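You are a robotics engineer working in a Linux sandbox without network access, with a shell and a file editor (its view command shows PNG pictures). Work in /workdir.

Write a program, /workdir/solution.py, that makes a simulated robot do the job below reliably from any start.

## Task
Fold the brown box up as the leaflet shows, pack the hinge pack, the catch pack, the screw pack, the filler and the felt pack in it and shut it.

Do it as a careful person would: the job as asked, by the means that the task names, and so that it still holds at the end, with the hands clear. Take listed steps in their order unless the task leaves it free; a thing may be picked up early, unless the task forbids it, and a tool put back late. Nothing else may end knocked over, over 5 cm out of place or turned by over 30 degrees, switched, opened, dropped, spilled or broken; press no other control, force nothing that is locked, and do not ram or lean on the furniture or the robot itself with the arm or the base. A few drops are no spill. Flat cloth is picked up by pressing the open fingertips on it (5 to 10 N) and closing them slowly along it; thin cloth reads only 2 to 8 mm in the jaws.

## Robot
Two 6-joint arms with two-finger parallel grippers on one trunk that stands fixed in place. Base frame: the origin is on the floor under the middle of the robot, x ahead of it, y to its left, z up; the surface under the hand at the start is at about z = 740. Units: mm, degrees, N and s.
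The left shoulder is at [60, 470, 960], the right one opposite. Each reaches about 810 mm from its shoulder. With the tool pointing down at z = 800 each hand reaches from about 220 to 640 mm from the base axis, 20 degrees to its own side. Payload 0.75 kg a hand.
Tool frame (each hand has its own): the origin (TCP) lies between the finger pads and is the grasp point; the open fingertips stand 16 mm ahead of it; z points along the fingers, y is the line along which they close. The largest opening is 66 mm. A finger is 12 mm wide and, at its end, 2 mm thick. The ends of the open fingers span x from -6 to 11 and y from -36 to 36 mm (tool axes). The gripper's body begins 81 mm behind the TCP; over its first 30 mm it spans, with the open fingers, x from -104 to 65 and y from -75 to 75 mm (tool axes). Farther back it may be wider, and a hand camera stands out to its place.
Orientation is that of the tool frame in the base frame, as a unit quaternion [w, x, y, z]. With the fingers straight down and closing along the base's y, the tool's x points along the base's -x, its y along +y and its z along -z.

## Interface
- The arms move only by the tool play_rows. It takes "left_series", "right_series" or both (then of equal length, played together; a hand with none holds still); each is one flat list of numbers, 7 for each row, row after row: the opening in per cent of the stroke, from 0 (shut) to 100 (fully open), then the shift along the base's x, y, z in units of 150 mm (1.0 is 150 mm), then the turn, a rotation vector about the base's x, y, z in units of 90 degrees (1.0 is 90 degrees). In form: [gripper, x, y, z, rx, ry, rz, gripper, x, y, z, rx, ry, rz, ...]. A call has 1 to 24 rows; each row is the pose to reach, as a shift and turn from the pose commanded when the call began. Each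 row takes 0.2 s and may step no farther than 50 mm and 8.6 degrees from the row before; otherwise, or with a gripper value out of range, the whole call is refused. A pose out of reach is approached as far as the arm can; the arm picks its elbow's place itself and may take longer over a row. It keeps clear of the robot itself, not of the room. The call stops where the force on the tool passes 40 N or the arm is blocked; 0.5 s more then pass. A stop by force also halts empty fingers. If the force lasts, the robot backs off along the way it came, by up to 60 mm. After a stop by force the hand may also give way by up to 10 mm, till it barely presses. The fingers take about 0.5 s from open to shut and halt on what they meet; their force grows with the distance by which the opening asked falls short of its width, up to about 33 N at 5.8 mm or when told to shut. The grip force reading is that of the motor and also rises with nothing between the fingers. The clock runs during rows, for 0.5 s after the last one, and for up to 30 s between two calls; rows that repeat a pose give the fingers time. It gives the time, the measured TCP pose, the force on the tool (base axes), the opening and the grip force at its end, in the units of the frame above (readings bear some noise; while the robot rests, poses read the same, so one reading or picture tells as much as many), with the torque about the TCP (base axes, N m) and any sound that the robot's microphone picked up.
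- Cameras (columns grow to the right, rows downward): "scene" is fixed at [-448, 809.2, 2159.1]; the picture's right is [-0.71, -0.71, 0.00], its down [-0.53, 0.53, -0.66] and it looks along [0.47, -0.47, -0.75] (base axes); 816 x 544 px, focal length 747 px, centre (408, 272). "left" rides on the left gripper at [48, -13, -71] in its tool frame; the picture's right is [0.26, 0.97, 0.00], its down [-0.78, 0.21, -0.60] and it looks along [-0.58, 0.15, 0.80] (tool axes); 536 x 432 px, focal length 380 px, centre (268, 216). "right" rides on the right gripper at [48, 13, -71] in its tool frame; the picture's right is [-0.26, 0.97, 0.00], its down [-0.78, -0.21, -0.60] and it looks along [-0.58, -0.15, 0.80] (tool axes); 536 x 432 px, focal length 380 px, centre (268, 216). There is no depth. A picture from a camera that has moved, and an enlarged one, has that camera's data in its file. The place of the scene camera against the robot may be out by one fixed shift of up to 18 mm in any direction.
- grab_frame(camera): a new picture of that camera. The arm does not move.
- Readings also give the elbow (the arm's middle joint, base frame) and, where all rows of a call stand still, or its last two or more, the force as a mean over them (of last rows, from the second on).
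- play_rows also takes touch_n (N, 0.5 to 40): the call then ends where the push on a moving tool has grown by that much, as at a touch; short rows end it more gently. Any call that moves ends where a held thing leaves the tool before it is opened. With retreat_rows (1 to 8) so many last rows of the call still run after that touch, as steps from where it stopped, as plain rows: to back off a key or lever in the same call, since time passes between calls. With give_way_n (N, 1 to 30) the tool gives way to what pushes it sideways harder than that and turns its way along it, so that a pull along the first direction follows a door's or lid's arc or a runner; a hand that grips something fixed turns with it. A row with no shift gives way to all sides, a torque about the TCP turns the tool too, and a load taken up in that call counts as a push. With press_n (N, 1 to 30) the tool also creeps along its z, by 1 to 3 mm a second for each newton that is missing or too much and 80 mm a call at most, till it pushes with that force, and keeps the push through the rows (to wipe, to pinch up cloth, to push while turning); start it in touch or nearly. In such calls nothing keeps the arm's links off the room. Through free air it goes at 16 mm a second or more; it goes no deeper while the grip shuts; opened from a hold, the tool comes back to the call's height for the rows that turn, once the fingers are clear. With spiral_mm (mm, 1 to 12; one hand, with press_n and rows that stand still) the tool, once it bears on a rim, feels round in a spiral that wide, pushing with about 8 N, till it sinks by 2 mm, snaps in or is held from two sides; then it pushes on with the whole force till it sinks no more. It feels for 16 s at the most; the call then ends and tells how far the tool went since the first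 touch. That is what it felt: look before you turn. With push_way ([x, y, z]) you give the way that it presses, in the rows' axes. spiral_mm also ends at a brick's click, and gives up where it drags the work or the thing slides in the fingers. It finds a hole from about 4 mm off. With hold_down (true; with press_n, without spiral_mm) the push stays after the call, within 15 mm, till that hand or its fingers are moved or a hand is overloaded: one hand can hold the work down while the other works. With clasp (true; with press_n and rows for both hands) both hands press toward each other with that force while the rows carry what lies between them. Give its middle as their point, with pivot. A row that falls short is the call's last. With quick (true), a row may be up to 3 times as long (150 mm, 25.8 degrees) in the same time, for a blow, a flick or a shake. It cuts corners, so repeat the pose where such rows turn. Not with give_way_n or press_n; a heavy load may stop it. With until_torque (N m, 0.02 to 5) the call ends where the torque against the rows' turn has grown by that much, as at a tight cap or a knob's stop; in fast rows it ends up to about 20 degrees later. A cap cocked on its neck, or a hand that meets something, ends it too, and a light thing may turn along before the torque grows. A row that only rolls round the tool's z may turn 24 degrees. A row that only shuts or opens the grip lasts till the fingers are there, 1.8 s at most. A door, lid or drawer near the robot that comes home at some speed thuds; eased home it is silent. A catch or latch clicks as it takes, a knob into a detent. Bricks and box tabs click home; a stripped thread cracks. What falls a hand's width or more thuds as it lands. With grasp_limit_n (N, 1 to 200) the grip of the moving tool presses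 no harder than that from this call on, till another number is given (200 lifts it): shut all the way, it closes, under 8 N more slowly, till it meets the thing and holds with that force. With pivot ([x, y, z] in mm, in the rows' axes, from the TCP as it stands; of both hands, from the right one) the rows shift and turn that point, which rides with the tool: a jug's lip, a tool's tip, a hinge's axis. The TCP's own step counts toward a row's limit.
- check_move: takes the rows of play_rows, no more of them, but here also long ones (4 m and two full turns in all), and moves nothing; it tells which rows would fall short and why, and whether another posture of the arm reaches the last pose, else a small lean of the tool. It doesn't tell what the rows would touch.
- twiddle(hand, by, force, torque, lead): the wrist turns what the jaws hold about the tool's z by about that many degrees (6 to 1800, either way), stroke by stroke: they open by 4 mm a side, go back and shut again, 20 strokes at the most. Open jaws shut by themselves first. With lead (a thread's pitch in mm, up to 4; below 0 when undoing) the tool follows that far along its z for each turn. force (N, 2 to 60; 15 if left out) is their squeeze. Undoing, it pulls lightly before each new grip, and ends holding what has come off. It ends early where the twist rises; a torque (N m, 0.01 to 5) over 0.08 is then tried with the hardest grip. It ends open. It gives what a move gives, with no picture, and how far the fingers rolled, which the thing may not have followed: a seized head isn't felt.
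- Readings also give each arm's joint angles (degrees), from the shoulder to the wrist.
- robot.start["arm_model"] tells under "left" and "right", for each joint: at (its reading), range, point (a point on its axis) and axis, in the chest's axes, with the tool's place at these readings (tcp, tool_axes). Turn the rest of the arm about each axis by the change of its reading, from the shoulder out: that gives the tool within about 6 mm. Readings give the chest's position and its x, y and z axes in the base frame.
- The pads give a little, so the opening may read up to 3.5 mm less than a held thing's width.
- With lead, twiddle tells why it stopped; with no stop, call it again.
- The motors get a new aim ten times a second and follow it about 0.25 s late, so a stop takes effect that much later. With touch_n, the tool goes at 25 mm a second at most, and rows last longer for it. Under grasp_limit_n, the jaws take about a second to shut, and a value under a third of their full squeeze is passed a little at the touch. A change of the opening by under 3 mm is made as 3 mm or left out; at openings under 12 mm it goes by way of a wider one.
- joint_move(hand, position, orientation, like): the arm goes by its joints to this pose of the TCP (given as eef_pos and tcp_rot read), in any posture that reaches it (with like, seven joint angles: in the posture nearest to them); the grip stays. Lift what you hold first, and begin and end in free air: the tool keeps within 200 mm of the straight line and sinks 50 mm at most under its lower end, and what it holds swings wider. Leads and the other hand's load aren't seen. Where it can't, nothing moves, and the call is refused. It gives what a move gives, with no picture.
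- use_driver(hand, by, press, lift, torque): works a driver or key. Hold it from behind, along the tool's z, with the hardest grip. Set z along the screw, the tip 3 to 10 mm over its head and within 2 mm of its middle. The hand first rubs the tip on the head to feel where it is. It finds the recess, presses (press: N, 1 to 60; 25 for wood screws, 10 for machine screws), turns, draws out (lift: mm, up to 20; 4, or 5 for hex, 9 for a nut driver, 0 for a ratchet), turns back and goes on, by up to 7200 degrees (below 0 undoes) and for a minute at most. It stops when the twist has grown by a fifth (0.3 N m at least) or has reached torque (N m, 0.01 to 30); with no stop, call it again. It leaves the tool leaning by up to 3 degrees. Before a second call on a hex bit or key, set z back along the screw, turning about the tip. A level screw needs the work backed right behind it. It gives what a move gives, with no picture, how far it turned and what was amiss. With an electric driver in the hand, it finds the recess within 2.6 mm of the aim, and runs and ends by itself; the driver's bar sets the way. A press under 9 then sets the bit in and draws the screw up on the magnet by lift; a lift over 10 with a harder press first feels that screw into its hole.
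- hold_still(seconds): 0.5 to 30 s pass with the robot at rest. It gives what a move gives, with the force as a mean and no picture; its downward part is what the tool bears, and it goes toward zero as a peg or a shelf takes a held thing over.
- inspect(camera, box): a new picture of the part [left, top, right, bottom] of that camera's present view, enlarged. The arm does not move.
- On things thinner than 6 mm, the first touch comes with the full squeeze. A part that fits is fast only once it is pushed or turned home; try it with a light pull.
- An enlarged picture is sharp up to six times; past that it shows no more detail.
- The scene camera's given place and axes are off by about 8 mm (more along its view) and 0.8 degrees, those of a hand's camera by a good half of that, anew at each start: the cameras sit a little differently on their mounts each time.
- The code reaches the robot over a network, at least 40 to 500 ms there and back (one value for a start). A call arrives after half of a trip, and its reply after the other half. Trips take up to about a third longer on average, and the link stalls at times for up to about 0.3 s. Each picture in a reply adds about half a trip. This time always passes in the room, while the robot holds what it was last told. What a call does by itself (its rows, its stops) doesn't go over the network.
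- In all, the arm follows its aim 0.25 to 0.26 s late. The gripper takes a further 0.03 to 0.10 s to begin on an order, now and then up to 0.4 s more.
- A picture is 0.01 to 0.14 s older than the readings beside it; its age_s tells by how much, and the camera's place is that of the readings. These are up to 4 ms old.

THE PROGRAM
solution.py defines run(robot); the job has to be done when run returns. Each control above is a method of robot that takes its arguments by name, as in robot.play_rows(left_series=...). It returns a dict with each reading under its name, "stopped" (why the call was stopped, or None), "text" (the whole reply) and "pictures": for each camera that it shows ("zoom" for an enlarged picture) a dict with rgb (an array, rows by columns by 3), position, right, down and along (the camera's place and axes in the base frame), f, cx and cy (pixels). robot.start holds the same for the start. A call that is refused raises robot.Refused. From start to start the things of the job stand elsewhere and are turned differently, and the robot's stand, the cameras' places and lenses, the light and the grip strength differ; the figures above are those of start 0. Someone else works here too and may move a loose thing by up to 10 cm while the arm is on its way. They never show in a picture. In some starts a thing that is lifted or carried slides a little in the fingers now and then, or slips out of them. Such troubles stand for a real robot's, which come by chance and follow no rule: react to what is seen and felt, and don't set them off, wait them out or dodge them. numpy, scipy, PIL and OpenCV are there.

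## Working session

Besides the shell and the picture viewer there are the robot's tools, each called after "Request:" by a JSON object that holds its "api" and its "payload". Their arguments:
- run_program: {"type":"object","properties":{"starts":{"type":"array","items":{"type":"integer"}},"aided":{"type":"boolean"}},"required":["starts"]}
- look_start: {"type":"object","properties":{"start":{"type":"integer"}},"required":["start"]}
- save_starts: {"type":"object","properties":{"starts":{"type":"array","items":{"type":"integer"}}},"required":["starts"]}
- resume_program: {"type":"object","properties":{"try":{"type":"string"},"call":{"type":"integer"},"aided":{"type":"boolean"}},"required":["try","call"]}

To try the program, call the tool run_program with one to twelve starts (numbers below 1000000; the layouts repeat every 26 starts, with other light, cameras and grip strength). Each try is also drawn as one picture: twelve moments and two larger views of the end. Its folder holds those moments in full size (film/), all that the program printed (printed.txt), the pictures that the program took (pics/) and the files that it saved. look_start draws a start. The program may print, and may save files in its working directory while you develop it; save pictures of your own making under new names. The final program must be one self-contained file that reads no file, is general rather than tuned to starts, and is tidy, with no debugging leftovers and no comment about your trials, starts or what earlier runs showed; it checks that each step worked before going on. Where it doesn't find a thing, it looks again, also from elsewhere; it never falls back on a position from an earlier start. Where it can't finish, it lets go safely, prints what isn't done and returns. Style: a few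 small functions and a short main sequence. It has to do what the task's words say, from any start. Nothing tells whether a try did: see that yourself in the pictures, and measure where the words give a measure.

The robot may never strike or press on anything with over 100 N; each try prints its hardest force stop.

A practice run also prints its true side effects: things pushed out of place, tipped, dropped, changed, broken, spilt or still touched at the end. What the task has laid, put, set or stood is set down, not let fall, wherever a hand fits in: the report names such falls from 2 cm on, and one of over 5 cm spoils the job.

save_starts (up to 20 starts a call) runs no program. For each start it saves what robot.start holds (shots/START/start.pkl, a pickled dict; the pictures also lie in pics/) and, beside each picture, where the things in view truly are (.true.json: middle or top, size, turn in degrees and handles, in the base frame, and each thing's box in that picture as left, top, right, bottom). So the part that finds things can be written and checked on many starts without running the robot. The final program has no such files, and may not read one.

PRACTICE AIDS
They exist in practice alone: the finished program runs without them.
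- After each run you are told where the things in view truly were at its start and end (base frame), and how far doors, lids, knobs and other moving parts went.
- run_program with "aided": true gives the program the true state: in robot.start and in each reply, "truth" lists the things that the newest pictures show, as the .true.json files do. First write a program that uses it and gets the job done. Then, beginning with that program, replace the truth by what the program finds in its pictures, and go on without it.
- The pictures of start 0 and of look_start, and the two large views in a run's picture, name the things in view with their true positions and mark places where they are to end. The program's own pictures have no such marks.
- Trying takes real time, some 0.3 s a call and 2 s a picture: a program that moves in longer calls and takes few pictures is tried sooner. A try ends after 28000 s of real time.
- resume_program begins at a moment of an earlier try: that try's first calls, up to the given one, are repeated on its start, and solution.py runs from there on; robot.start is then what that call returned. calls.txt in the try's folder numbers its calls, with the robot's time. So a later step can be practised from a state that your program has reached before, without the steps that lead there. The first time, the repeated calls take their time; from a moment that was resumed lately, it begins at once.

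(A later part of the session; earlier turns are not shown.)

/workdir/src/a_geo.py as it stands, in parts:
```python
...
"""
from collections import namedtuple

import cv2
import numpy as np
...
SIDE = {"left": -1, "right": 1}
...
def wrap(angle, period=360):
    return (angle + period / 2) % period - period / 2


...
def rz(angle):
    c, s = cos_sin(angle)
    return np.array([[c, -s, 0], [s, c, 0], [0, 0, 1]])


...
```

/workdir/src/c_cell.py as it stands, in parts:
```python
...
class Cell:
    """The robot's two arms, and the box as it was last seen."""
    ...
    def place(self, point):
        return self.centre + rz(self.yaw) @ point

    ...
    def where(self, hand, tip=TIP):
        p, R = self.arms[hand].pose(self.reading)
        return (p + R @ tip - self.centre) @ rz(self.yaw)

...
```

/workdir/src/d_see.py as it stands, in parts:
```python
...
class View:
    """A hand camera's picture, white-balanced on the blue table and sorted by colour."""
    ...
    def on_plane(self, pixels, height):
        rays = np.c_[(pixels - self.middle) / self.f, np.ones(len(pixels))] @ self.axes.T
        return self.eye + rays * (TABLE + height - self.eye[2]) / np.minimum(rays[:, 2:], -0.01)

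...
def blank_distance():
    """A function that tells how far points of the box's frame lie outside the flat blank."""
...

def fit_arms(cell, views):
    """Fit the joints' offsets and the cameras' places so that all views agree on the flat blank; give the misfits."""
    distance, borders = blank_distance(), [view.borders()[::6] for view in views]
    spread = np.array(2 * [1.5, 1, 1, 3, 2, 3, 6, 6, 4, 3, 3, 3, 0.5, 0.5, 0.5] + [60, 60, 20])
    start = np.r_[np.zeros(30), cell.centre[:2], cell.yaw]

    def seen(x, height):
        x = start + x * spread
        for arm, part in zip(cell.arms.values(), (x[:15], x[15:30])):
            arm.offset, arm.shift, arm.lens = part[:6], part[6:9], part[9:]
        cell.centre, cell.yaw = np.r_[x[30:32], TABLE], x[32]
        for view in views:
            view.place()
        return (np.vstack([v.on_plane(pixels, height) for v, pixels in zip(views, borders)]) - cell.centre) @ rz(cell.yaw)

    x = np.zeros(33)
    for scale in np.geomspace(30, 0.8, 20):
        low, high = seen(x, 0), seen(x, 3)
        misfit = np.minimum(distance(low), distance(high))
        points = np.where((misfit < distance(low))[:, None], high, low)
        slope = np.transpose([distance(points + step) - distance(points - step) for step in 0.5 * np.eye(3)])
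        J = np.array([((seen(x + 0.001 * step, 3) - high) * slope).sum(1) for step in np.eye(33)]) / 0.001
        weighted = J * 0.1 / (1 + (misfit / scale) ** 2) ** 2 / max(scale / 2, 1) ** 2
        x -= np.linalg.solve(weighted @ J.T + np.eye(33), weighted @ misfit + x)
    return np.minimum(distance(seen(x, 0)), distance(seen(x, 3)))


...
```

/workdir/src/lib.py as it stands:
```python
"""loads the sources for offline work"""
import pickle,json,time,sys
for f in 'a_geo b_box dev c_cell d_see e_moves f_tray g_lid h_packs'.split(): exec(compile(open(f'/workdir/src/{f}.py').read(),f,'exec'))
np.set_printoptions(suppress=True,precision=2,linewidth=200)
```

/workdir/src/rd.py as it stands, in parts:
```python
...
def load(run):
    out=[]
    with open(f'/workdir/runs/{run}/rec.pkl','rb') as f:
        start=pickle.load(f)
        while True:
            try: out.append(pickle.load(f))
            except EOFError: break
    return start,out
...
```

Request:
{"api": "run_program", "payload": {"starts": [0,2,3,5,7,9,12,15], "aided": true}}

```text
start 0: the program ran to its end; ended at 204 s after 128 calls; force stops 0; side effects: none; picture: runs/048_start0/film.png
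truly, at the start (base frame, mm): brown box middle [432.0, -39.0, 741.0], turned 22.0 degrees; hinge pack middle [407.0, 461.0, 750.0], turned 33.0 degrees; brown box inside top [432.0, -38.0, 743.0], turned 22.0 degrees; catch pack middle [476.0, -358.0, 750.0], turned 123.0 degrees; screw pack middle [516.0, 342.0, 750.0], turned 31.0 degrees; filler middle [407.0, -471.0, 750.0], turned -64.0 degrees; felt pack middle [344.0, -310.0, 749.0], turned 24.0 degrees; brown box left front ear middle [360.0, -205.0, 741.0], turned to -0.0 degrees (shut 90.0, open 0.0); brown box inner wall middle [501.0, -214.0, 741.0], turned to -0.0 degrees (shut 90.0, open 0.0); brown box wall top middle [491.0, -186.0, 741.0], turned to -0.0 degrees (shut 90.0, open 0.0); brown box front wall middle [480.0, -159.0, 741.0], turned to -0.0 degrees (shut 90.0, open 0.0); brown box back wall middle [385.0, 80.0, 741.0], turned to -0.0 degrees (shut 90.0, open 0.0); brown box lid middle [340.0, 194.0, 741.0], turned to -0.0 degrees (shut 90.0, open 0.0); brown box left side middle [313.0, -86.0, 741.0], turned to 0.0 degrees (shut 90.0, open 0.0); brown box left back ear middle [266.0, 32.0, 741.0], turned to 0.0 degrees (shut 90.0, open 0.0); brown box left lid wing middle [229.0, 154.0, 741.0], turned to 0.0 degrees (shut 90.0, open 0.0)
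truly, at the end (base frame, mm): brown box middle [432.0, -39.0, 741.0], turned 22.0 degrees; hinge pack middle [407.0, 461.0, 750.0], turned 33.0 degrees; brown box inside top [432.0, -38.0, 743.0], turned 22.0 degrees; catch pack middle [476.0, -358.0, 750.0], turned 123.0 degrees; screw pack middle [516.0, 342.0, 750.0], turned 31.0 degrees; filler middle [407.0, -471.0, 750.0], turned -64.0 degrees; felt pack middle [344.0, -310.0, 749.0], turned 24.0 degrees; brown box lid flap middle [296.0, 305.0, 741.0], turned to 0.0 degrees (shut 90.0, open 0.0); brown box right lid wing middle [448.0, 241.0, 741.0], turned to 0.0 degrees (shut 90.0, open 0.0); brown box left front ear middle [360.0, -205.0, 741.0], turned to -0.0 degrees (shut 90.0, open 0.0); brown box inner wall middle [501.0, -214.0, 741.0], turned to -0.0 degrees (shut 90.0, open 0.0); brown box lid middle [340.0, 194.0, 741.0], turned to -0.0 degrees (shut 90.0, open 0.0); brown box wall top middle [491.0, -186.0, 741.0], turned to -0.0 degrees (shut 90.0, open 0.0); brown box front wall middle [480.0, -159.0, 741.0], turned to -0.0 degrees (shut 90.0, open 0.0); brown box right back ear middle [504.0, 126.0, 741.0], turned to 0.0 degrees (shut 90.0, open 0.0); brown box left lid wing middle [229.0, 154.0, 741.0], turned to 0.0 degrees (shut 90.0, open 0.0)
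truly, parts that move: brown box left front ear turns from 90 (shut) to 0 (open) degrees: -0 at the start, -0 to -0 on the way, -0 at the end; brown box inner wall turns from 90 (shut) to 0 (open) degrees: -0 at the start, -0 to -0 on the way, -0 at the end; brown box wall top turns from 90 (shut) to 0 (open) degrees: -0 at the start, -0 to -0 on the way, -0 at the end; brown box front wall turns from 90 (shut) to 0 (open) degrees: -0 at the start, -0 to -0 on the way, -0 at the end; brown box back wall turns from 90 (shut) to 0 (open) degrees: -0 at the start, -0 to -0 on the way, -0 at the end; brown box lid turns from 90 (shut) to 0 (open) degrees: -0 at the start, -0 to -0 on the way, -0 at the end; brown box left side turns from 90 (shut) to 0 (open) degrees: 0 at the start, 0 to 0 on the way, 0 at the end; brown box left back ear turns from 90 (shut) to 0 (open) degrees: 0 at the start, 0 to 0 on the way, 0 at the end

start 2: the program ran to its end; ended at 211 s after 128 calls; force stops 0; side effects: none; picture: runs/048_start2/film.png
truly, at the start (base frame, mm): brown box middle [468.0, 38.0, 741.0], turned 156.0 degrees; hinge pack middle [289.0, 433.0, 750.0], turned 8.0 degrees; catch pack middle [321.0, -406.0, 750.0], turned 109.0 degrees; screw pack middle [565.0, 418.0, 750.0], turned -169.0 degrees; filler middle [578.0, -290.0, 750.0], turned -135.0 degrees; felt pack middle [665.0, -335.0, 749.0], turned -153.0 degrees; brown box right front ear middle [404.0, 207.0, 741.0], turned to -0.0 degrees (shut 90.0, open 0.0); brown box right side middle [351.0, 91.0, 741.0], turned to 0.0 degrees (shut 90.0, open 0.0); brown box front wall middle [521.0, 155.0, 741.0], turned to -0.0 degrees (shut 90.0, open 0.0); brown box lid middle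 [364.0, -191.0, 741.0], turned to 0.0 degrees (shut 90.0, open 0.0); brown box wall top middle [533.0, 182.0, 741.0], turned to -0.0 degrees (shut 90.0, open 0.0); brown box inner wall middle [545.0, 209.0, 741.0], turned to 0.0 degrees (shut 90.0, open 0.0); brown box left lid wing middle [470.0, -243.0, 741.0], turned to 0.0 degrees (shut 90.0, open 0.0); brown box lid flap middle [315.0, -299.0, 741.0], turned to 0.0 degrees (shut 90.0, open 0.0); brown box back wall middle [415.0, -79.0, 741.0], turned to -0.0 degrees (shut 90.0, open 0.0); brown box right lid wing middle [255.0, -145.0, 741.0], turned to 0.0 degrees (shut 90.0, open 0.0)
truly, at the end (base frame, mm): brown box middle [468.0, 38.0, 741.0], turned 156.0 degrees; hinge pack middle [289.0, 433.0, 750.0], turned 8.0 degrees; brown box inside top [467.0, 36.0, 743.0], turned 156.0 degrees; catch pack middle [321.0, -406.0, 750.0], turned 109.0 degrees; screw pack middle [565.0, 418.0, 750.0], turned -169.0 degrees; filler middle [578.0, -290.0, 750.0], turned -135.0 degrees; felt pack middle [665.0, -335.0, 749.0], turned -153.0 degrees; brown box lid flap middle [315.0, -299.0, 741.0], turned to 0.0 degrees (shut 90.0, open 0.0); brown box left lid wing middle [470.0, -243.0, 741.0], turned to 0.0 degrees (shut 90.0, open 0.0); brown box right front ear middle [404.0, 207.0, 741.0], turned to -0.0 degrees (shut 90.0, open 0.0); brown box lid middle [364.0, -191.0, 741.0], turned to 0.0 degrees (shut 90.0, open 0.0); brown box inner wall middle [545.0, 209.0, 741.0], turned to 0.0 degrees (shut 90.0, open 0.0); brown box wall top middle [533.0, 182.0, 741.0], turned to -0.0 degrees (shut 90.0, open 0.0); brown box front wall middle [521.0, 155.0, 741.0], turned to -0.0 degrees (shut 90.0, open 0.0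); brown box right lid wing middle [255.0, -145.0, 741.0], turned to 0.0 degrees (shut 90.0, open 0.0); brown box left back ear middle [532.0, -131.0, 741.0], turned to 0.0 degrees (shut 90.0, open 0.0)
truly, parts that move: brown box right front ear turns from 90 (shut) to 0 (open) degrees: -0 at the start, -0 to -0 on the way, -0 at the end; brown box right side turns from 90 (shut) to 0 (open) degrees: 0 at the start, 0 to 0 on the way, 0 at the end; brown box front wall turns from 90 (shut) to 0 (open) degrees: -0 at the start, -0 to -0 on the way, -0 at the end; brown box lid turns from 90 (shut) to 0 (open) degrees: 0 at the start, 0 to 0 on the way, 0 at the end; brown box wall top turns from 90 (shut) to 0 (open) degrees: -0 at the start, -0 to -0 on the way, -0 at the end; brown box inner wall turns from 90 (shut) to 0 (open) degrees: 0 at the start, 0 to 0 on the way, 0 at the end; brown box left lid wing turns from 90 (shut) to 0 (open) degrees: 0 at the start, 0 to 0 on the way, 0 at the end; brown box lid flap turns from 90 (shut) to 0 (open) degrees: 0 at the start, 0 to 0 on the way, 0 at the end

start 3: the program ran to its end; ended at 203 s after 128 calls; force stops 0; side effects: none; picture: runs/048_start3/film.png
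truly, at the start (base frame, mm): brown box middle [443.0, 4.0, 741.0], turned -163.0 degrees; hinge pack middle [336.0, 322.0, 750.0], turned -19.0 degrees; brown box inside top [444.0, 3.0, 743.0], turned -163.0 degrees; catch pack middle [391.0, -407.0, 750.0], turned 102.0 degrees; screw pack middle [468.0, 445.0, 750.0], turned -107.0 degrees; filler middle [684.0, -392.0, 750.0], turned -176.0 degrees; felt pack middle [316.0, -300.0, 749.0], turned 162.0 degrees; brown box right front ear middle [284.0, 89.0, 741.0], turned to -0.0 degrees (shut 90.0, open 0.0); brown box front wall middle [406.0, 127.0, 741.0], turned to -0.0 degrees (shut 90.0, open 0.0); brown box wall top middle [398.0, 156.0, 741.0], turned to -0.0 degrees (shut 90.0, open 0.0); brown box inner wall middle [389.0, 184.0, 741.0], turned to 0.0 degrees (shut 90.0, open 0.0); brown box right side middle [321.0, -33.0, 741.0], turned to 0.0 degrees (shut 90.0, open 0.0); brown box left front ear middle [529.0, 163.0, 741.0], turned to -0.0 degrees (shut 90.0, open 0.0); brown box right back ear middle [358.0, -155.0, 741.0], turned to 0.0 degrees (shut 90.0, open 0.0); brown box left side middle [566.0, 41.0, 741.0], turned to 0.0 degrees (shut 90.0, open 0.0); brown box right lid wing middle [404.0, -274.0, 741.0], turned to 0.0 degrees (shut 90.0, open 0.0)
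truly, at the end (base frame, mm): brown box middle [443.0, 4.0, 741.0], turned -163.0 degrees; catch pack middle [391.0, -407.0, 750.0], turned 102.0 degrees; screw pack middle [468.0, 445.0, 750.0], turned -107.0 degrees; filler middle [684.0, -392.0, 750.0], turned -176.0 degrees; felt pack middle [316.0, -300.0, 749.0], turned 162.0 degrees; brown box right lid wing middle [404.0, -274.0, 741.0], turned to 0.0 degrees (shut 90.0, open 0.0); brown box lid flap middle [550.0, -350.0, 741.0], turned to 0.0 degrees (shut 90.0, open 0.0); brown box lid middle [516.0, -236.0, 741.0], turned to 0.0 degrees (shut 90.0, open 0.0); brown box inner wall middle [389.0, 184.0, 741.0], turned to 0.0 degrees (shut 90.0, open 0.0); brown box right back ear middle [358.0, -155.0, 741.0], turned to 0.0 degrees (shut 90.0, open 0.0); brown box wall top middle [398.0, 156.0, 741.0], turned to -0.0 degrees (shut 90.0, open 0.0); brown box front wall middle [406.0, 127.0, 741.0], turned to -0.0 degrees (shut 90.0, open 0.0); brown box back wall middle [481.0, -119.0, 741.0], turned to -0.0 degrees (shut 90.0, open 0.0); brown box left lid wing middle [630.0, -206.0, 741.0], turned to 0.0 degrees (shut 90.0, open 0.0); brown box right front ear middle [284.0, 89.0, 741.0], turned to -0.0 degrees (shut 90.0, open 0.0)
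truly, parts that move: brown box right front ear turns from 90 (shut) to 0 (open) degrees: -0 at the start, -0 to -0 on the way, -0 at the end; brown box front wall turns from 90 (shut) to 0 (open) degrees: -0 at the start, -0 to -0 on the way, -0 at the end; brown box wall top turns from 90 (shut) to 0 (open) degrees: -0 at the start, -0 to -0 on the way, -0 at the end; brown box inner wall turns from 90 (shut) to 0 (open) degrees: 0 at the start, 0 to 0 on the way, 0 at the end; brown box right side turns from 90 (shut) to 0 (open) degrees: 0 at the start, 0 to 0 on the way, 0 at the end; brown box left front ear turns from 90 (shut) to 0 (open) degrees: -0 at the start, -0 to -0 on the way, -0 at the end; brown box right back ear turns from 90 (shut) to 0 (open) degrees: 0 at the start, 0 to 0 on the way, 0 at the end; brown box left side turns from 90 (shut) to 0 (open) degrees: 0 at the start, 0 to 0 on the way, 0 at the end

start 5: the program ran to its end; ended at 214 s after 128 calls; force stops 0; side effects: none; picture: runs/048_start5/film.png
truly, at the start (base frame, mm): brown box middle [412.0, 92.0, 741.0], turned 176.0 degrees; hinge pack middle [317.0, 453.0, 750.0], turned -11.0 degrees; brown box inside top [411.0, 90.0, 743.0], turned 176.0 degrees; catch pack middle [334.0, -372.0, 750.0], turned 124.0 degrees; screw pack middle [498.0, 401.0, 750.0], turned 179.0 degrees; filler middle [540.0, -317.0, 750.0], turned 50.0 degrees; felt pack middle [433.0, -365.0, 749.0], turned -45.0 degrees; brown box front wall middle [420.0, 220.0, 741.0], turned to -0.0 degrees (shut 90.0, open 0.0); brown box wall top middle [421.0, 250.0, 741.0], turned to -0.0 degrees (shut 90.0, open 0.0); brown box inner wall middle [423.0, 279.0, 741.0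], turned to 0.0 degrees (shut 90.0, open 0.0); brown box right front ear middle [292.0, 227.0, 741.0], turned to -0.0 degrees (shut 90.0, open 0.0); brown box left front ear middle [547.0, 211.0, 741.0], turned to -0.0 degrees (shut 90.0, open 0.0); brown box right side middle [284.0, 100.0, 741.0], turned to 0.0 degrees (shut 90.0, open 0.0); brown box left side middle [540.0, 84.0, 741.0], turned to 0.0 degrees (shut 90.0, open 0.0); brown box right lid wing middle [278.0, -155.0, 741.0], turned to 0.0 degrees (shut 90.0, open 0.0); brown box lid middle [396.0, -159.0, 741.0], turned to 0.0 degrees (shut 90.0, open 0.0)
truly, at the end (base frame, mm): brown box middle [412.0, 92.0, 741.0], turned 176.0 degrees; hinge pack middle [317.0, 453.0, 750.0], turned -11.0 degrees; brown box inside top [411.0, 90.0, 743.0], turned 176.0 degrees; catch pack middle [334.0, -372.0, 750.0], turned 124.0 degrees; screw pack middle [498.0, 401.0, 750.0], turned 179.0 degrees; filler middle [540.0, -317.0, 750.0], turned 50.0 degrees; felt pack middle [433.0, -365.0, 749.0], turned -45.0 degrees; brown box lid flap middle [389.0, -277.0, 741.0], turned to 0.0 degrees (shut 90.0, open 0.0); brown box inner wall middle [423.0, 279.0, 741.0], turned to 0.0 degrees (shut 90.0, open 0.0); brown box wall top middle [421.0, 250.0, 741.0], turned to -0.0 degrees (shut 90.0, open 0.0); brown box front wall middle [420.0, 220.0, 741.0], turned to -0.0 degrees (shut 90.0, open 0.0); brown box right front ear middle [292.0, 227.0, 741.0], turned to -0.0 degrees (shut 90.0, open 0.0); brown box lid middle [396.0, -159.0, 741.0], turned to 0.0 degrees (shut 90.0, open 0.0); brown box left front ear middle [547.0, 211.0, 741.0], turned to -0.0 degrees (shut 90.0, open 0.0); brown box left lid wing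 middle [514.0, -170.0, 741.0], turned to 0.0 degrees (shut 90.0, open 0.0); brown box right lid wing middle [278.0, -155.0, 741.0], turned to 0.0 degrees (shut 90.0, open 0.0)
truly, parts that move: brown box front wall turns from 90 (shut) to 0 (open) degrees: -0 at the start, -0 to -0 on the way, -0 at the end; brown box wall top turns from 90 (shut) to 0 (open) degrees: -0 at the start, -0 to -0 on the way, -0 at the end; brown box inner wall turns from 90 (shut) to 0 (open) degrees: 0 at the start, 0 to 0 on the way, 0 at the end; brown box right front ear turns from 90 (shut) to 0 (open) degrees: -0 at the start, -0 to -0 on the way, -0 at the end; brown box left front ear turns from 90 (shut) to 0 (open) degrees: -0 at the start, -0 to -0 on the way, -0 at the end; brown box right side turns from 90 (shut) to 0 (open) degrees: 0 at the start, 0 to 0 on the way, 0 at the end; brown box left side turns from 90 (shut) to 0 (open) degrees: 0 at the start, 0 to 0 on the way, 0 at the end; brown box right lid wing turns from 90 (shut) to 0 (open) degrees: 0 at the start, 0 to 0 on the way, 0 at the end

start 7: the program ran to its end; ended at 225 s after 128 calls; force stops 0; side effects: none; picture: runs/048_start7/film.png
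truly, at the start (base frame, mm): brown box middle [386.0, 116.0, 741.0], turned 174.0 degrees; hinge pack middle [409.0, 421.0, 750.0], turned 177.0 degrees; brown box inside top [386.0, 114.0, 743.0], turned 174.0 degrees; catch pack middle [625.0, -321.0, 750.0], turned 171.0 degrees; screw pack middle [538.0, 436.0, 750.0], turned 33.0 degrees; filler middle [660.0, -407.0, 750.0], turned 132.0 degrees; felt pack middle [304.0, -437.0, 749.0], turned -122.0 degrees; brown box right side middle [258.0, 128.0, 741.0], turned to 0.0 degrees (shut 90.0, open 0.0); brown box lid middle [362.0, -134.0, 741.0], turned to 0.0 degrees (shut 90.0, open 0.0); brown box right lid wing middle [244.0, -126.0, 741.0], turned to 0.0 degrees (shut 90.0, open 0.0); brown box back wall middle [373.0, -12.0, 741.0], turned to -0.0 degrees (shut 90.0, open 0.0); brown box front wall middle [398.0, 243.0, 741.0], turned to -0.0 degrees (shut 90.0, open 0.0); brown box right front ear middle [271.0, 255.0, 741.0], turned to -0.0 degrees (shut 90.0, open 0.0); brown box right back ear middle [246.0, 1.0, 741.0], turned to 0.0 degrees (shut 90.0, open 0.0); brown box wall top middle [401.0, 273.0, 741.0], turned to -0.0 degrees (shut 90.0, open 0.0); brown box left lid wing middle [479.0, -149.0, 741.0], turned to 0.0 degrees (shut 90.0, open 0.0)
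truly, at the end (base frame, mm): brown box middle [386.0, 116.0, 741.0], turned 174.0 degrees; hinge pack middle [409.0, 421.0, 750.0], turned 177.0 degrees; brown box inside top [386.0, 114.0, 743.0], turned 174.0 degrees; catch pack middle [625.0, -321.0, 750.0], turned 171.0 degrees; screw pack middle [538.0, 436.0, 750.0], turned 33.0 degrees; filler middle [660.0, -407.0, 750.0], turned 132.0 degrees; felt pack middle [304.0, -437.0, 749.0], turned -122.0 degrees; brown box inner wall middle [404.0, 302.0, 741.0], turned to 0.0 degrees (shut 90.0, open 0.0); brown box wall top middle [401.0, 273.0, 741.0], turned to -0.0 degrees (shut 90.0, open 0.0); brown box lid flap middle [350.0, -252.0, 741.0], turned to 0.0 degrees (shut 90.0, open 0.0); brown box front wall middle [398.0, 243.0, 741.0], turned to -0.0 degrees (shut 90.0, open 0.0); brown box right front ear middle [271.0, 255.0, 741.0], turned to -0.0 degrees (shut 90.0, open 0.0); brown box left front ear middle [526.0, 230.0, 741.0], turned to -0.0 degrees (shut 90.0, open 0.0); brown box left lid wing middle [479.0, -149.0, 741.0], turned to 0.0 degrees (shut 90.0, open 0.0); brown box lid middle [362.0, -134.0, 741.0], turned to 0.0 degrees (shut 90.0, open 0.0); brown box right side middle [258.0, 128.0, 741.0], turned to 0.0 degrees (shut 90.0, open 0.0)
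truly, parts that move: brown box right side turns from 90 (shut) to 0 (open) degrees: 0 at the start, 0 to 0 on the way, 0 at the end; brown box lid turns from 90 (shut) to 0 (open) degrees: 0 at the start, 0 to 0 on the way, 0 at the end; brown box right lid wing turns from 90 (shut) to 0 (open) degrees: 0 at the start, 0 to 0 on the way, 0 at the end; brown box back wall turns from 90 (shut) to 0 (open) degrees: -0 at the start, -0 to -0 on the way, -0 at the end; brown box front wall turns from 90 (shut) to 0 (open) degrees: -0 at the start, -0 to -0 on the way, -0 at the end; brown box right front ear turns from 90 (shut) to 0 (open) degrees: -0 at the start, -0 to -0 on the way, -0 at the end; brown box right back ear turns from 90 (shut) to 0 (open) degrees: 0 at the start, 0 to 0 on the way, 0 at the end; brown box wall top turns from 90 (shut) to 0 (open) degrees: -0 at the start, -0 to -0 on the way, -0 at the end

start 9: the program ran to its end; ended at 222 s after 128 calls; force stops 0; side effects: none; picture: runs/048_start9/film.png
truly, at the start (base frame, mm): brown box middle [398.0, 173.0, 741.0], turned -171.0 degrees; hinge pack middle [340.0, 488.0, 750.0], turned -141.0 degrees; brown box inside top [398.0, 171.0, 743.0], turned -171.0 degrees; catch pack middle [657.0, -233.0, 750.0], turned 179.0 degrees; screw pack middle [578.0, 439.0, 750.0], turned -103.0 degrees; filler middle [637.0, -309.0, 750.0], turned -81.0 degrees; felt pack middle [285.0, -221.0, 749.0], turned 53.0 degrees; brown box front wall middle [377.0, 300.0, 741.0], turned to -0.0 degrees (shut 90.0, open 0.0); brown box wall top middle [372.0, 329.0, 741.0], turned to -0.0 degrees (shut 90.0, open 0.0); brown box inner wall middle [367.0, 358.0, 741.0],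 turned to 0.0 degrees (shut 90.0, open 0.0); brown box left front ear middle [504.0, 320.0, 741.0], turned to -0.0 degrees (shut 90.0, open 0.0); brown box right lid wing middle [323.0, -98.0, 741.0], turned to 0.0 degrees (shut 90.0, open 0.0); brown box left side middle [525.0, 194.0, 741.0], turned to 0.0 degrees (shut 90.0, open 0.0); brown box lid middle [439.0, -75.0, 741.0], turned to 0.0 degrees (shut 90.0, open 0.0); brown box right front ear middle [251.0, 278.0, 741.0], turned to -0.0 degrees (shut 90.0, open 0.0); brown box right back ear middle [293.0, 26.0, 741.0], turned to 0.0 degrees (shut 90.0, open 0.0)
truly, at the end (base frame, mm): brown box middle [398.0, 173.0, 741.0], turned -171.0 degrees; hinge pack middle [340.0, 488.0, 750.0], turned -141.0 degrees; brown box inside top [398.0, 171.0, 743.0], turned -171.0 degrees; catch pack middle [657.0, -233.0, 750.0], turned 179.0 degrees; screw pack middle [578.0, 439.0, 750.0], turned -103.0 degrees; filler middle [637.0, -309.0, 750.0], turned -81.0 degrees; felt pack middle [285.0, -221.0, 749.0], turned 53.0 degrees; brown box inner wall middle [367.0, 358.0, 741.0], turned to 0.0 degrees (shut 90.0, open 0.0); brown box wall top middle [372.0, 329.0, 741.0], turned to -0.0 degrees (shut 90.0, open 0.0); brown box front wall middle [377.0, 300.0, 741.0], turned to -0.0 degrees (shut 90.0, open 0.0); brown box left front ear middle [504.0, 320.0, 741.0], turned to -0.0 degrees (shut 90.0, open 0.0); brown box right front ear middle [251.0, 278.0, 741.0], turned to -0.0 degrees (shut 90.0, open 0.0); brown box lid flap middle [458.0, -192.0, 741.0], turned to 0.0 degrees (shut 90.0, open 0.0); brown box left side middle [525.0, 194.0, 741.0], turned to 0.0 degrees (shut 90.0, open 0.0); brown box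 right side middle [272.0, 152.0, 741.0], turned to 0.0 degrees (shut 90.0, open 0.0); brown box right lid wing middle [323.0, -98.0, 741.0], turned to 0.0 degrees (shut 90.0, open 0.0)
truly, parts that move: brown box front wall turns from 90 (shut) to 0 (open) degrees: -0 at the start, -0 to -0 on the way, -0 at the end; brown box wall top turns from 90 (shut) to 0 (open) degrees: -0 at the start, -0 to -0 on the way, -0 at the end; brown box inner wall turns from 90 (shut) to 0 (open) degrees: 0 at the start, 0 to 0 on the way, 0 at the end; brown box left front ear turns from 90 (shut) to 0 (open) degrees: -0 at the start, -0 to -0 on the way, -0 at the end; brown box right lid wing turns from 90 (shut) to 0 (open) degrees: 0 at the start, 0 to 0 on the way, 0 at the end; brown box left side turns from 90 (shut) to 0 (open) degrees: 0 at the start, 0 to 0 on the way, 0 at the end; brown box lid turns from 90 (shut) to 0 (open) degrees: 0 at the start, 0 to 0 on the way, 0 at the end; brown box right front ear turns from 90 (shut) to 0 (open) degrees: -0 at the start, -0 to -0 on the way, -0 at the end

start 12: the program ran to its end; ended at 230 s after 128 calls; force stops 0; side effects: none; picture: runs/048_start12/film.png
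truly, at the start (base frame, mm): brown box middle [363.0, -31.0, 741.0], turned 175.0 degrees; hinge pack middle [290.0, 309.0, 750.0], turned 56.0 degrees; brown box inside top [363.0, -33.0, 743.0], turned 175.0 degrees; catch pack middle [458.0, -492.0, 750.0], turned 64.0 degrees; screw pack middle [575.0, 332.0, 750.0], turned -131.0 degrees; filler middle [549.0, -555.0, 750.0], turned -7.0 degrees; felt pack middle [540.0, -446.0, 749.0], turned -6.0 degrees; brown box front wall middle [375.0, 96.0, 741.0], turned to -0.0 degrees (shut 90.0, open 0.0); brown box wall top middle [378.0, 126.0, 741.0], turned to -0.0 degrees (shut 90.0, open 0.0); brown box right side middle [236.0, -19.0, 741.0], turned to 0.0 degrees (shut 90.0, open 0.0); brown box inner wall middle [380.0, 155.0, 741.0], turned to 0.0 degrees (shut 90.0, open 0.0); brown box right front ear middle [248.0, 108.0, 741.0], turned to -0.0 degrees (shut 90.0, open 0.0); brown box lid middle [340.0, -281.0, 741.0], turned to 0.0 degrees (shut 90.0, open 0.0); brown box left side middle [491.0, -43.0, 741.0], turned to 0.0 degrees (shut 90.0, open 0.0); brown box back wall middle [351.0, -159.0, 741.0], turned to -0.0 degrees (shut 90.0, open 0.0); brown box left front ear middle [502.0, 84.0, 741.0], turned to -0.0 degrees (shut 90.0, open 0.0)
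truly, at the end (base frame, mm): brown box middle [363.0, -31.0, 741.0], turned 175.0 degrees; hinge pack middle [290.0, 309.0, 750.0], turned 56.0 degrees; brown box inside top [363.0, -33.0, 743.0], turned 175.0 degrees; catch pack middle [458.0, -492.0, 750.0], turned 64.0 degrees; screw pack middle [575.0, 332.0, 750.0], turned -131.0 degrees; filler middle [549.0, -555.0, 750.0], turned -7.0 degrees; felt pack middle [540.0, -446.0, 749.0], turned -6.0 degrees; brown box lid flap middle [329.0, -399.0, 741.0], turned to 0.0 degrees (shut 90.0, open 0.0); brown box left lid wing middle [457.0, -296.0, 741.0], turned to 0.0 degrees (shut 90.0, open 0.0); brown box lid middle [340.0, -281.0, 741.0], turned to 0.0 degrees (shut 90.0, open 0.0); brown box right lid wing middle [222.0, -274.0, 741.0], turned to 0.0 degrees (shut 90.0, open 0.0); brown box left back ear middle [479.0, -170.0, 741.0], turned to 0.0 degrees (shut 90.0, open 0.0); brown box back wall middle [351.0, -159.0, 741.0], turned to -0.0 degrees (shut 90.0, open 0.0); brown box inner wall middle [380.0, 155.0, 741.0], turned to 0.0 degrees (shut 90.0, open 0.0); brown box wall top middle [378.0, 126.0, 741.0], turned to -0.0 degrees (shut 90.0, open 0.0); brown box right back ear middle [224.0, -146.0, 741.0], turned to 0.0 degrees (shut 90.0, open 0.0)
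truly, parts that move: brown box front wall turns from 90 (shut) to 0 (open) degrees: -0 at the start, -0 to -0 on the way, -0 at the end; brown box wall top turns from 90 (shut) to 0 (open) degrees: -0 at the start, -0 to -0 on the way, -0 at the end; brown box right side turns from 90 (shut) to 0 (open) degrees: 0 at the start, 0 to 0 on the way, 0 at the end; brown box inner wall turns from 90 (shut) to 0 (open) degrees: 0 at the start, 0 to 0 on the way, 0 at the end; brown box right front ear turns from 90 (shut) to 0 (open) degrees: -0 at the start, -0 to -0 on the way, -0 at the end; brown box lid turns from 90 (shut) to 0 (open) degrees: 0 at the start, 0 to 0 on the way, 0 at the end; brown box left side turns from 90 (shut) to 0 (open) degrees: 0 at the start, 0 to 0 on the way, 0 at the end; brown box back wall turns from 90 (shut) to 0 (open) degrees: -0 at the start, -0 to -0 on the way, -0 at the end

start 15: the program ran to its end; ended at 214 s after 128 calls; force stops 0; side effects: none; picture: runs/048_start15/film.png
truly, at the start (base frame, mm): brown box middle [371.0, -41.0, 741.0], turned -166.0 degrees; hinge pack middle [379.0, 341.0, 750.0], turned -149.0 degrees; brown box inside top [371.0, -43.0, 743.0], turned -166.0 degrees; catch pack middle [308.0, -512.0, 750.0], turned -85.0 degrees; screw pack middle [515.0, 399.0, 750.0], turned 127.0 degrees; filler middle [550.0, -522.0, 750.0], turned -14.0 degrees; felt pack middle [603.0, -418.0, 749.0], turned -95.0 degrees; brown box front wall middle [341.0, 83.0, 741.0], turned to -0.0 degrees (shut 90.0, open 0.0); brown box wall top middle [334.0, 112.0, 741.0], turned to -0.0 degrees (shut 90.0, open 0.0); brown box inner wall middle [327.0, 141.0, 741.0], turned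 to 0.0 degrees (shut 90.0, open 0.0); brown box right back ear middle [277.0, -196.0, 741.0], turned to 0.0 degrees (shut 90.0, open 0.0); brown box back wall middle [401.0, -166.0, 741.0], turned to -0.0 degrees (shut 90.0, open 0.0); brown box right lid wing middle [317.0, -317.0, 741.0], turned to 0.0 degrees (shut 90.0, open 0.0); brown box lid middle [430.0, -286.0, 741.0], turned to 0.0 degrees (shut 90.0, open 0.0); brown box left front ear middle [465.0, 113.0, 741.0], turned to -0.0 degrees (shut 90.0, open 0.0); brown box right front ear middle [217.0, 52.0, 741.0], turned to -0.0 degrees (shut 90.0, open 0.0)
truly, at the end (base frame, mm): brown box middle [371.0, -41.0, 741.0], turned -166.0 degrees; hinge pack middle [379.0, 341.0, 750.0], turned -149.0 degrees; brown box inside top [371.0, -43.0, 743.0], turned -166.0 degrees; catch pack middle [308.0, -512.0, 750.0], turned -85.0 degrees; screw pack middle [515.0, 399.0, 750.0], turned 127.0 degrees; filler middle [550.0, -522.0, 750.0], turned -14.0 degrees; felt pack middle [603.0, -418.0, 749.0], turned -95.0 degrees; brown box lid flap middle [458.0, -401.0, 741.0], turned to 0.0 degrees (shut 90.0, open 0.0); brown box right lid wing middle [317.0, -317.0, 741.0], turned to 0.0 degrees (shut 90.0, open 0.0); brown box lid middle [430.0, -286.0, 741.0], turned to 0.0 degrees (shut 90.0, open 0.0); brown box left lid wing middle [546.0, -261.0, 741.0], turned to 0.0 degrees (shut 90.0, open 0.0); brown box back wall middle [401.0, -166.0, 741.0], turned to -0.0 degrees (shut 90.0, open 0.0); brown box right back ear middle [277.0, -196.0, 741.0], turned to 0.0 degrees (shut 90.0, open 0.0); brown box inner wall middle [327.0, 141.0, 741.0], turned to 0.0 degrees (shut 90.0, open 0.0); brown box left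 back ear middle [526.0, -135.0, 741.0], turned to 0.0 degrees (shut 90.0, open 0.0); brown box left front ear middle [465.0, 113.0, 741.0], turned to -0.0 degrees (shut 90.0, open 0.0)
truly, parts that move: brown box front wall turns from 90 (shut) to 0 (open) degrees: -0 at the start, -0 to -0 on the way, -0 at the end; brown box wall top turns from 90 (shut) to 0 (open) degrees: -0 at the start, -0 to -0 on the way, -0 at the end; brown box inner wall turns from 90 (shut) to 0 (open) degrees: 0 at the start, 0 to 0 on the way, 0 at the end; brown box right back ear turns from 90 (shut) to 0 (open) degrees: 0 at the start, 0 to 0 on the way, 0 at the end; brown box back wall turns from 90 (shut) to 0 (open) degrees: -0 at the start, -0 to -0 on the way, -0 at the end; brown box right lid wing turns from 90 (shut) to 0 (open) degrees: 0 at the start, 0 to 0 on the way, 0 at the end; brown box lid turns from 90 (shut) to 0 (open) degrees: 0 at the start, 0 to 0 on the way, 0 at the end; brown box left front ear turns from 90 (shut) to 0 (open) degrees: -0 at the start, -0 to -0 on the way, -0 at the end
```

```bash
cd /workdir/src
cat >> lib.py <<'E'
def pics(run):
    out=[]
    with open(f'/workdir/runs/{run}/rec.pkl','rb') as f:
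        start=last=pickle.load(f)
        while True:
            try: n,k,r=pickle.load(f)
            except EOFError: break
            if isinstance(r,str): continue
            if n=='grab_frame' and k['camera'] in SIDE: out.append((k['camera'],last,r['pictures'][k['camera']],{t['name']:t for t in r.get('truth') or []}))
            elif 'left_eef_pos' in r: last=r
    class Robot: pass
    R=Robot();R.start=start
    return Cell(R),out
def views(cell,P): return [View(cell.arms[h],r,p) for h,r,p,t in P]
def sheet(ims,cols,scale=1,path='/tmp/a.png'):
    ims=[cv2.resize(i,None,fx=scale,fy=scale,interpolation=cv2.INTER_AREA) for i in ims];ims+=[0*ims[0]]*(-len(ims)%cols)
    cv2.imwrite(path,np.vstack([np.hstack(ims[i:i+cols]) for i in range(0,len(ims),cols)])[...,::-1])
E
python3 - <<'E'
s=open('/workdir/src/d_see.py').read()
s=s.replace('''def fit_arms(cell, views):
    """Fit the joints' offsets and the cameras' places so that all views agree on the flat blank; give the misfits."""
    distance, borders = blank_distance(), [view.borders()[::6] for view in views]
    spread = np.array(2 * [1.5, 1, 1, 3, 2, 3, 6, 6, 4, 3, 3, 3, 0.5, 0.5, 0.5] + [60, 60, 20])
    start = np.r_[np.zeros(30), cell.centre[:2], cell.yaw]
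''','''def fit_arms(cell, views):
    """Fit the joints' offsets and the cameras' places so that all views agree on the flat blank; give the misfits."""
    distance, borders = blank_distance(), [view.borders()[::6] for view in views]
    spread = np.array(2 * [1.5, 1, 1, 3, 2, 3, 6, 6, 4, 3, 3, 3, 0.5, 0.5, 0.5] + [60, 60, 20])
    rough = np.vstack([view.on_plane(pixels[::8], 3) for view, pixels in zip(views, borders)])
    start = np.r_[np.zeros(30), min(product(range(300, 601, 20), range(-260, 261, 20), range(-180, 180, 10)),
                                    key=lambda g: np.abs(distance((rough - (*g[:2], 0)) @ rz(g[2]))).clip(0, 30).sum())]
''')
open('/workdir/src/d_see.py','w').write(s)
s=open('/workdir/src/a_geo.py').read()
s=s.replace('from collections import namedtuple\n','from collections import namedtuple\nfrom itertools import product\n')
open('/workdir/src/a_geo.py','w').write(s)
E
cat > /tmp/c2.py <<'E'
exec(open('/workdir/src/lib.py').read())
out={}
for n in (0,2,3,5,7,9,12,15):
    cell,P=pics(f'048_start{n}');V=views(cell,P[:20]);b=[t for t in cell.robot.start['truth'] if t['name']=='brown box'][0]
    t=time.time();M=fit_arms(cell,V);print(n,round(time.time()-t,1),cell.centre[:2]-b['centre'][:2],round(wrap(cell.yaw-b['yaw']+180),2),len(M),(abs(M)<1.5).mean().round(2),np.median(abs(M[abs(M)<5])).round(2),np.median(M[abs(M)<5]).round(2))
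    out[n]=(cell.centre,cell.yaw,{h:(A.offset,A.shift,A.lens) for h,A in cell.arms.items()})
    for h,A in cell.arms.items(): print('   ',A.offset.round(1),A.shift.round(1),A.lens.round(1))
    if n==7: sheet([p[2]['rgb'] for p in P[:34]],7,.45)
pickle.dump(out,open('/tmp/cal48.pkl','wb'))
E
python3 /tmp/c2.py
```

```text
0 9.1 [3.06 2.76] -0.11 2413 0.79 0.28 0.0
    [-0.  -0.2  0.1 -1.   0.2  2.2] [-0.2  0.4  0.5] [-3.5 -3.7  1.5 -0.2 -0.1  0. ]
    [-0.1 -0.4  0.   1.2 -0.9  0.5] [ 0.  -0.4 -1.4] [-0.   0.3  9.9 -0.1 -0.1  0. ]
2 8.8 [ 0.87 -5.19] -0.94 2488 0.82 0.29 -0.01
    [-1.1 -0.7 -0.1  5.1 -0.1 -0.9] [ 0.5  2.  -1.8] [-1.7 -3.2  0.5 -0.  -0.2  0.1]
    [-0.7 -0.1  0.   0.5  1.5 -1.6] [-0.4 -2.  -0.6] [ 1.3  2.4 -1.3 -0.5 -0.1 -0.1]
3 7.9 [1.95 2.55] 0.18 2445 0.79 0.34 0.01
    [-0.4  0.1 -0.   0.1  0.4 -1.7] [0.4 0.8 1. ] [ 3.  -2.  -1.2 -0.1  0.2  0.1]
    [ 0.  -0.6 -0.1  1.3 -0.6  4. ] [-0.4 -0.9 -3.6] [ 6.1 -2.3  0.6  0.4 -0.   0.2]
5 8.5 [-3.69  2.2 ] 0.68 2605 0.79 0.24 -0.01
    [-0.1  0.2 -0.1 -0.3  1.2  0.1] [-0.4  0.6  2.4] [ 2.   4.7 -1.3 -0.4  0.7 -0.1]
    [-0.5 -0.2 -0.1  1.8  1.2  3. ] [ 0.3 -0.8 -1. ] [-3.6  5.2 -2.9  0.  -0.2 -0.1]
7 8.3 [ -23.87 -176.64] 178.73 2483 0.28 1.52 -0.01
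    [ 0.9  0.   0.5 -3.1 -0.6  4.3] [-0.8 -0.5  0.6] [-2.2  0.9  1.9 -0.  -0.3 -0.1]
    [ 0.   0.4  0.2  0.3 -0.6  0.9] [0.8 0.5 2.2] [-2.2 -4.4  2.7 -0.5 -0.3  0.1]
9 9.6 [0.66 2.99] 0.93 2383 0.86 0.27 -0.0
    [-1.1 -0.2  0.4  2.   0.1  0.9] [1.1 1.6 2.5] [ 3.  -3.5 -4.   0.2  0.3  0. ]
    [-0.  -0.1 -0.4  1.3 -1.1  0.1] [-1.1 -1.8 -2.5] [-0.8 -2.4 -2.4 -0.1  0.1  0.1]
12 8.2 [-0.35  2.11] 0.18 1866 0.81 0.26 -0.0
    [-0.9 -0.2  0.6  0.9  0.4  0.6] [1.  0.8 1.1] [-1.4  1.6  1.4 -0.  -0.4 -0. ]
    [ 0.1 -0.3 -0.1  1.  -0.4  1.1] [-1.1 -0.9 -2.1] [ 2.1 -3.1 -2.1 -0.3  0.2  0.1]
15 8.1 [3.49 0.04] -0.29 1889 0.82 0.32 -0.01
    [ 0.6  0.3 -0.6 -1.8 -0.7  1.6] [-1.3 -0.2  0.8] [-2.   2.4 -4.6  0.4 -0.  -0.1]
    [-0.6 -0.4  0.1  1.3 -0.3  3.2] [ 1.1  0.2 -2.9] [-0.7 -5.2  7.5  0.3  0.2  0.2]
```

View /tmp/a.png

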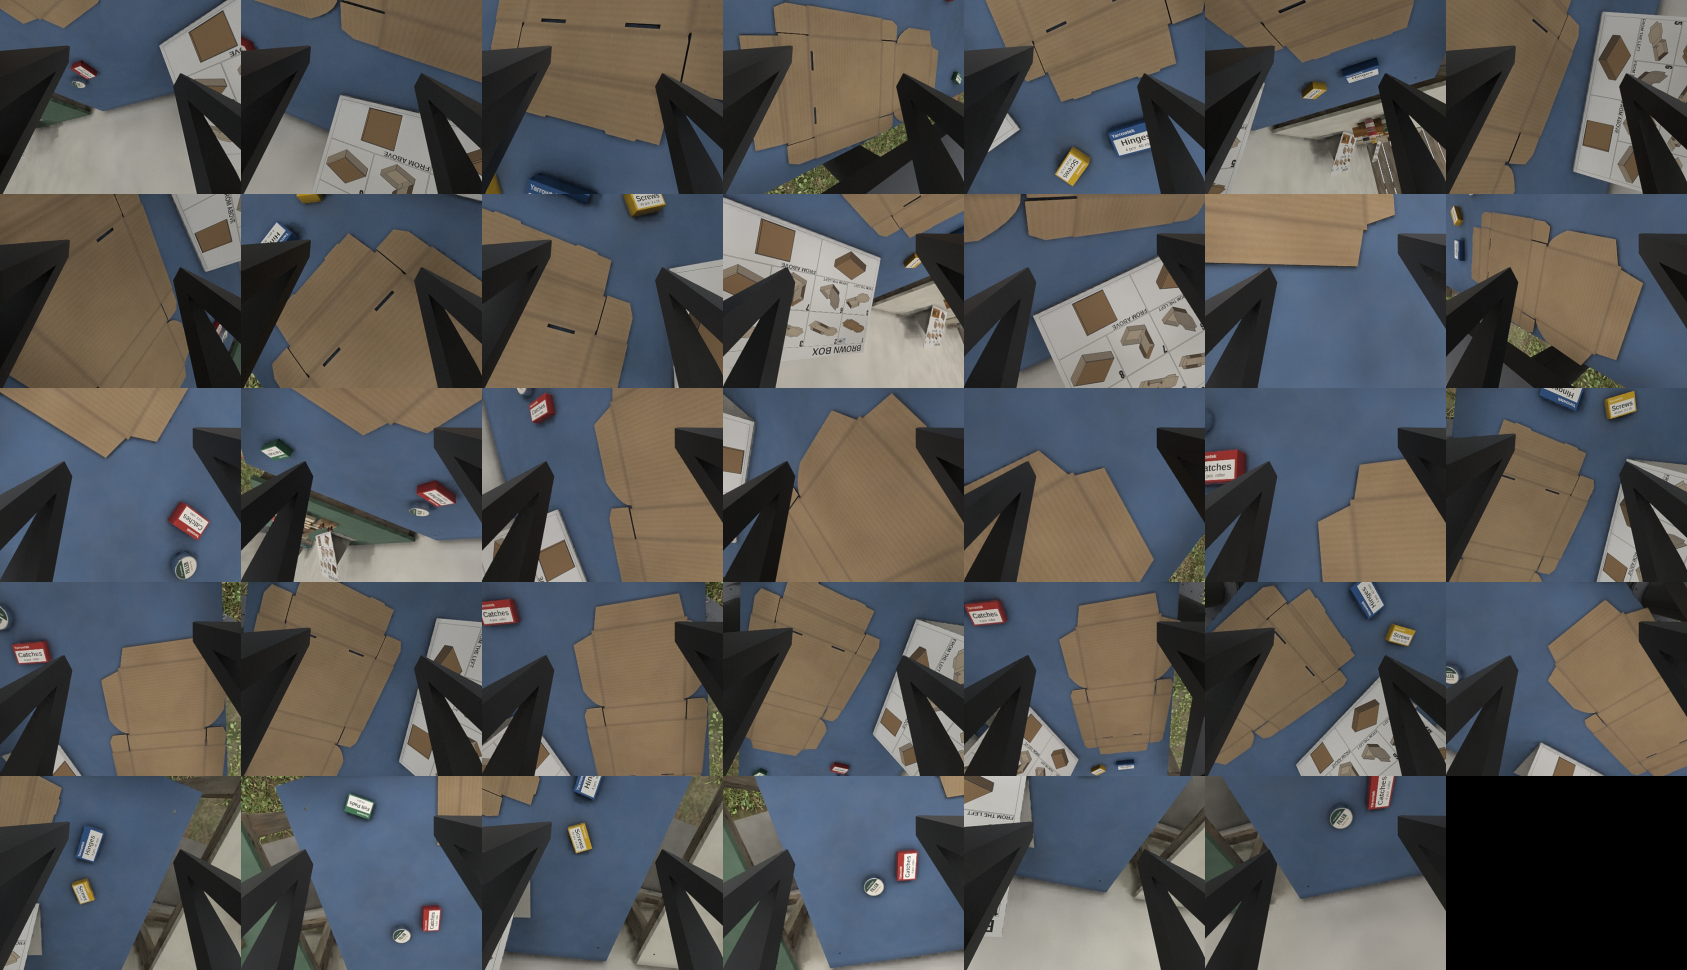

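```bash
cd /workdir/src; cat > /tmp/c3.py <<'E'
exec(open('/workdir/src/lib.py').read())
cal=pickle.load(open('/tmp/cal48.pkl','rb'));distance=blank_distance()
for n in (0,2,3,5,9,12,15):
    cell,P=pics(f'048_start{n}');V=views(cell,P[:20]);borders=[v.borders()[::4] for v in V];f0=[v.f for v in V]
    c,yaw,A=cal[n]
    spread=np.array(2*[1.5,1,1,3,2,3,6,6,4,3,3,4,.5,.5,.5]+[60,60,20]+2*[.02,.03]+[1,.005,.005,.3])
    x=np.r_[np.concatenate([np.concatenate(A[h]) for h in SIDE]),0,0,0,np.zeros(8)]/spread
    def seen(x,z):
        x=x*spread
        for arm,part in zip(cell.arms.values(),(x[:15],x[15:30])): arm.offset,arm.shift,arm.lens=part[:6],part[6:9],part[9:]
        out=[]
        for i,(v,b) in enumerate(zip(V,borders)):
            k=33+2*(i>=10);v.place();d=(b-v.middle)/v.f;d=d*(1+x[k]+x[k+1]*(d**2).sum(1,keepdims=True));out.append(v.on_plane(v.middle+d*v.f,z))
        return (np.vstack(out)-c-[x[30],x[31],0])@rz(yaw+x[32])*[1+x[38],1+x[39],1]
    for it in range(8):
        low,high=seen(x,0),seen(x,3);m=np.minimum(distance(low),distance(high));pts=np.where((m<distance(low))[:,None],high,low);m=m+x[40]*spread[40]
        sl=np.transpose([distance(pts+s)-distance(pts-s) for s in .5*np.eye(3)])
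        J=np.array([((seen(x+.001*s,3)-high)*sl).sum(1) for s in np.eye(41)])/.001;J[40]=spread[40]
        W=J*.2/(1+(m/.9)**2)**2;H=W@J.T+np.eye(41);x-=np.linalg.solve(H,W@m+x)
    sd=np.sqrt(np.diag(np.linalg.inv(H)))*spread;X=x*spread
    print(n,np.median(abs(m[abs(m)<5])).round(2),'f,k %',X[33:37]*100,'scale %',X[38:40]*100,'bias',X[40].round(2),'z',X[[8,23]],'lens z',X[[11,26]])
print('sd',sd[33:37]*100,sd[38:40]*100,sd[40],sd[[8,23,11,26]])
E
python3 /tmp/c3.py
```

```text
0 0.22 f,k % [ 0.37 -0.29  0.11 -0.67] scale % [ 0.1  -0.16] bias 0.56 z [ 0.24 -2.17] lens z [ 2.33 10.41]
2 0.24 f,k % [ 0.2  -0.28  0.6  -0.72] scale % [-0.05 -0.07] bias 0.43 z [-2.15 -1.34] lens z [ 0.94 -0.38]
3 0.28 f,k % [ 0.18 -0.85  0.52 -0.29] scale % [0.22 0.05] bias 0.48 z [ 0.38 -3.4 ] lens z [-0.94  1.97]
5 0.23 f,k % [0.39 0.22 0.82 0.03] scale % [ 0.08 -0.12] bias 0.02 z [ 1.56 -1.52] lens z [ 0.05 -0.76]
9 0.23 f,k % [ 0.81  0.71  1.   -0.21] scale % [-0.27 -0.28] bias 0.05 z [ 3.11 -2.71] lens z [-1.   -0.02]
12 0.21 f,k % [-0.3  -0.36  0.68 -0.94] scale % [0.26 0.13] bias 0.34 z [ 1.1 -2.5] lens z [ 0.89 -1.2 ]
15 0.25 f,k % [ 1.24 -0.66  0.51 -0.47] scale % [ 0.05 -0.12] bias 0.18 z [-0.66 -3.39] lens z [-1.5   8.67]
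sd [0.43 0.66 0.31 0.5 ] [0.18 0.18] 0.14828799592746802 [0.75 0.65 1.26 0.81]
```

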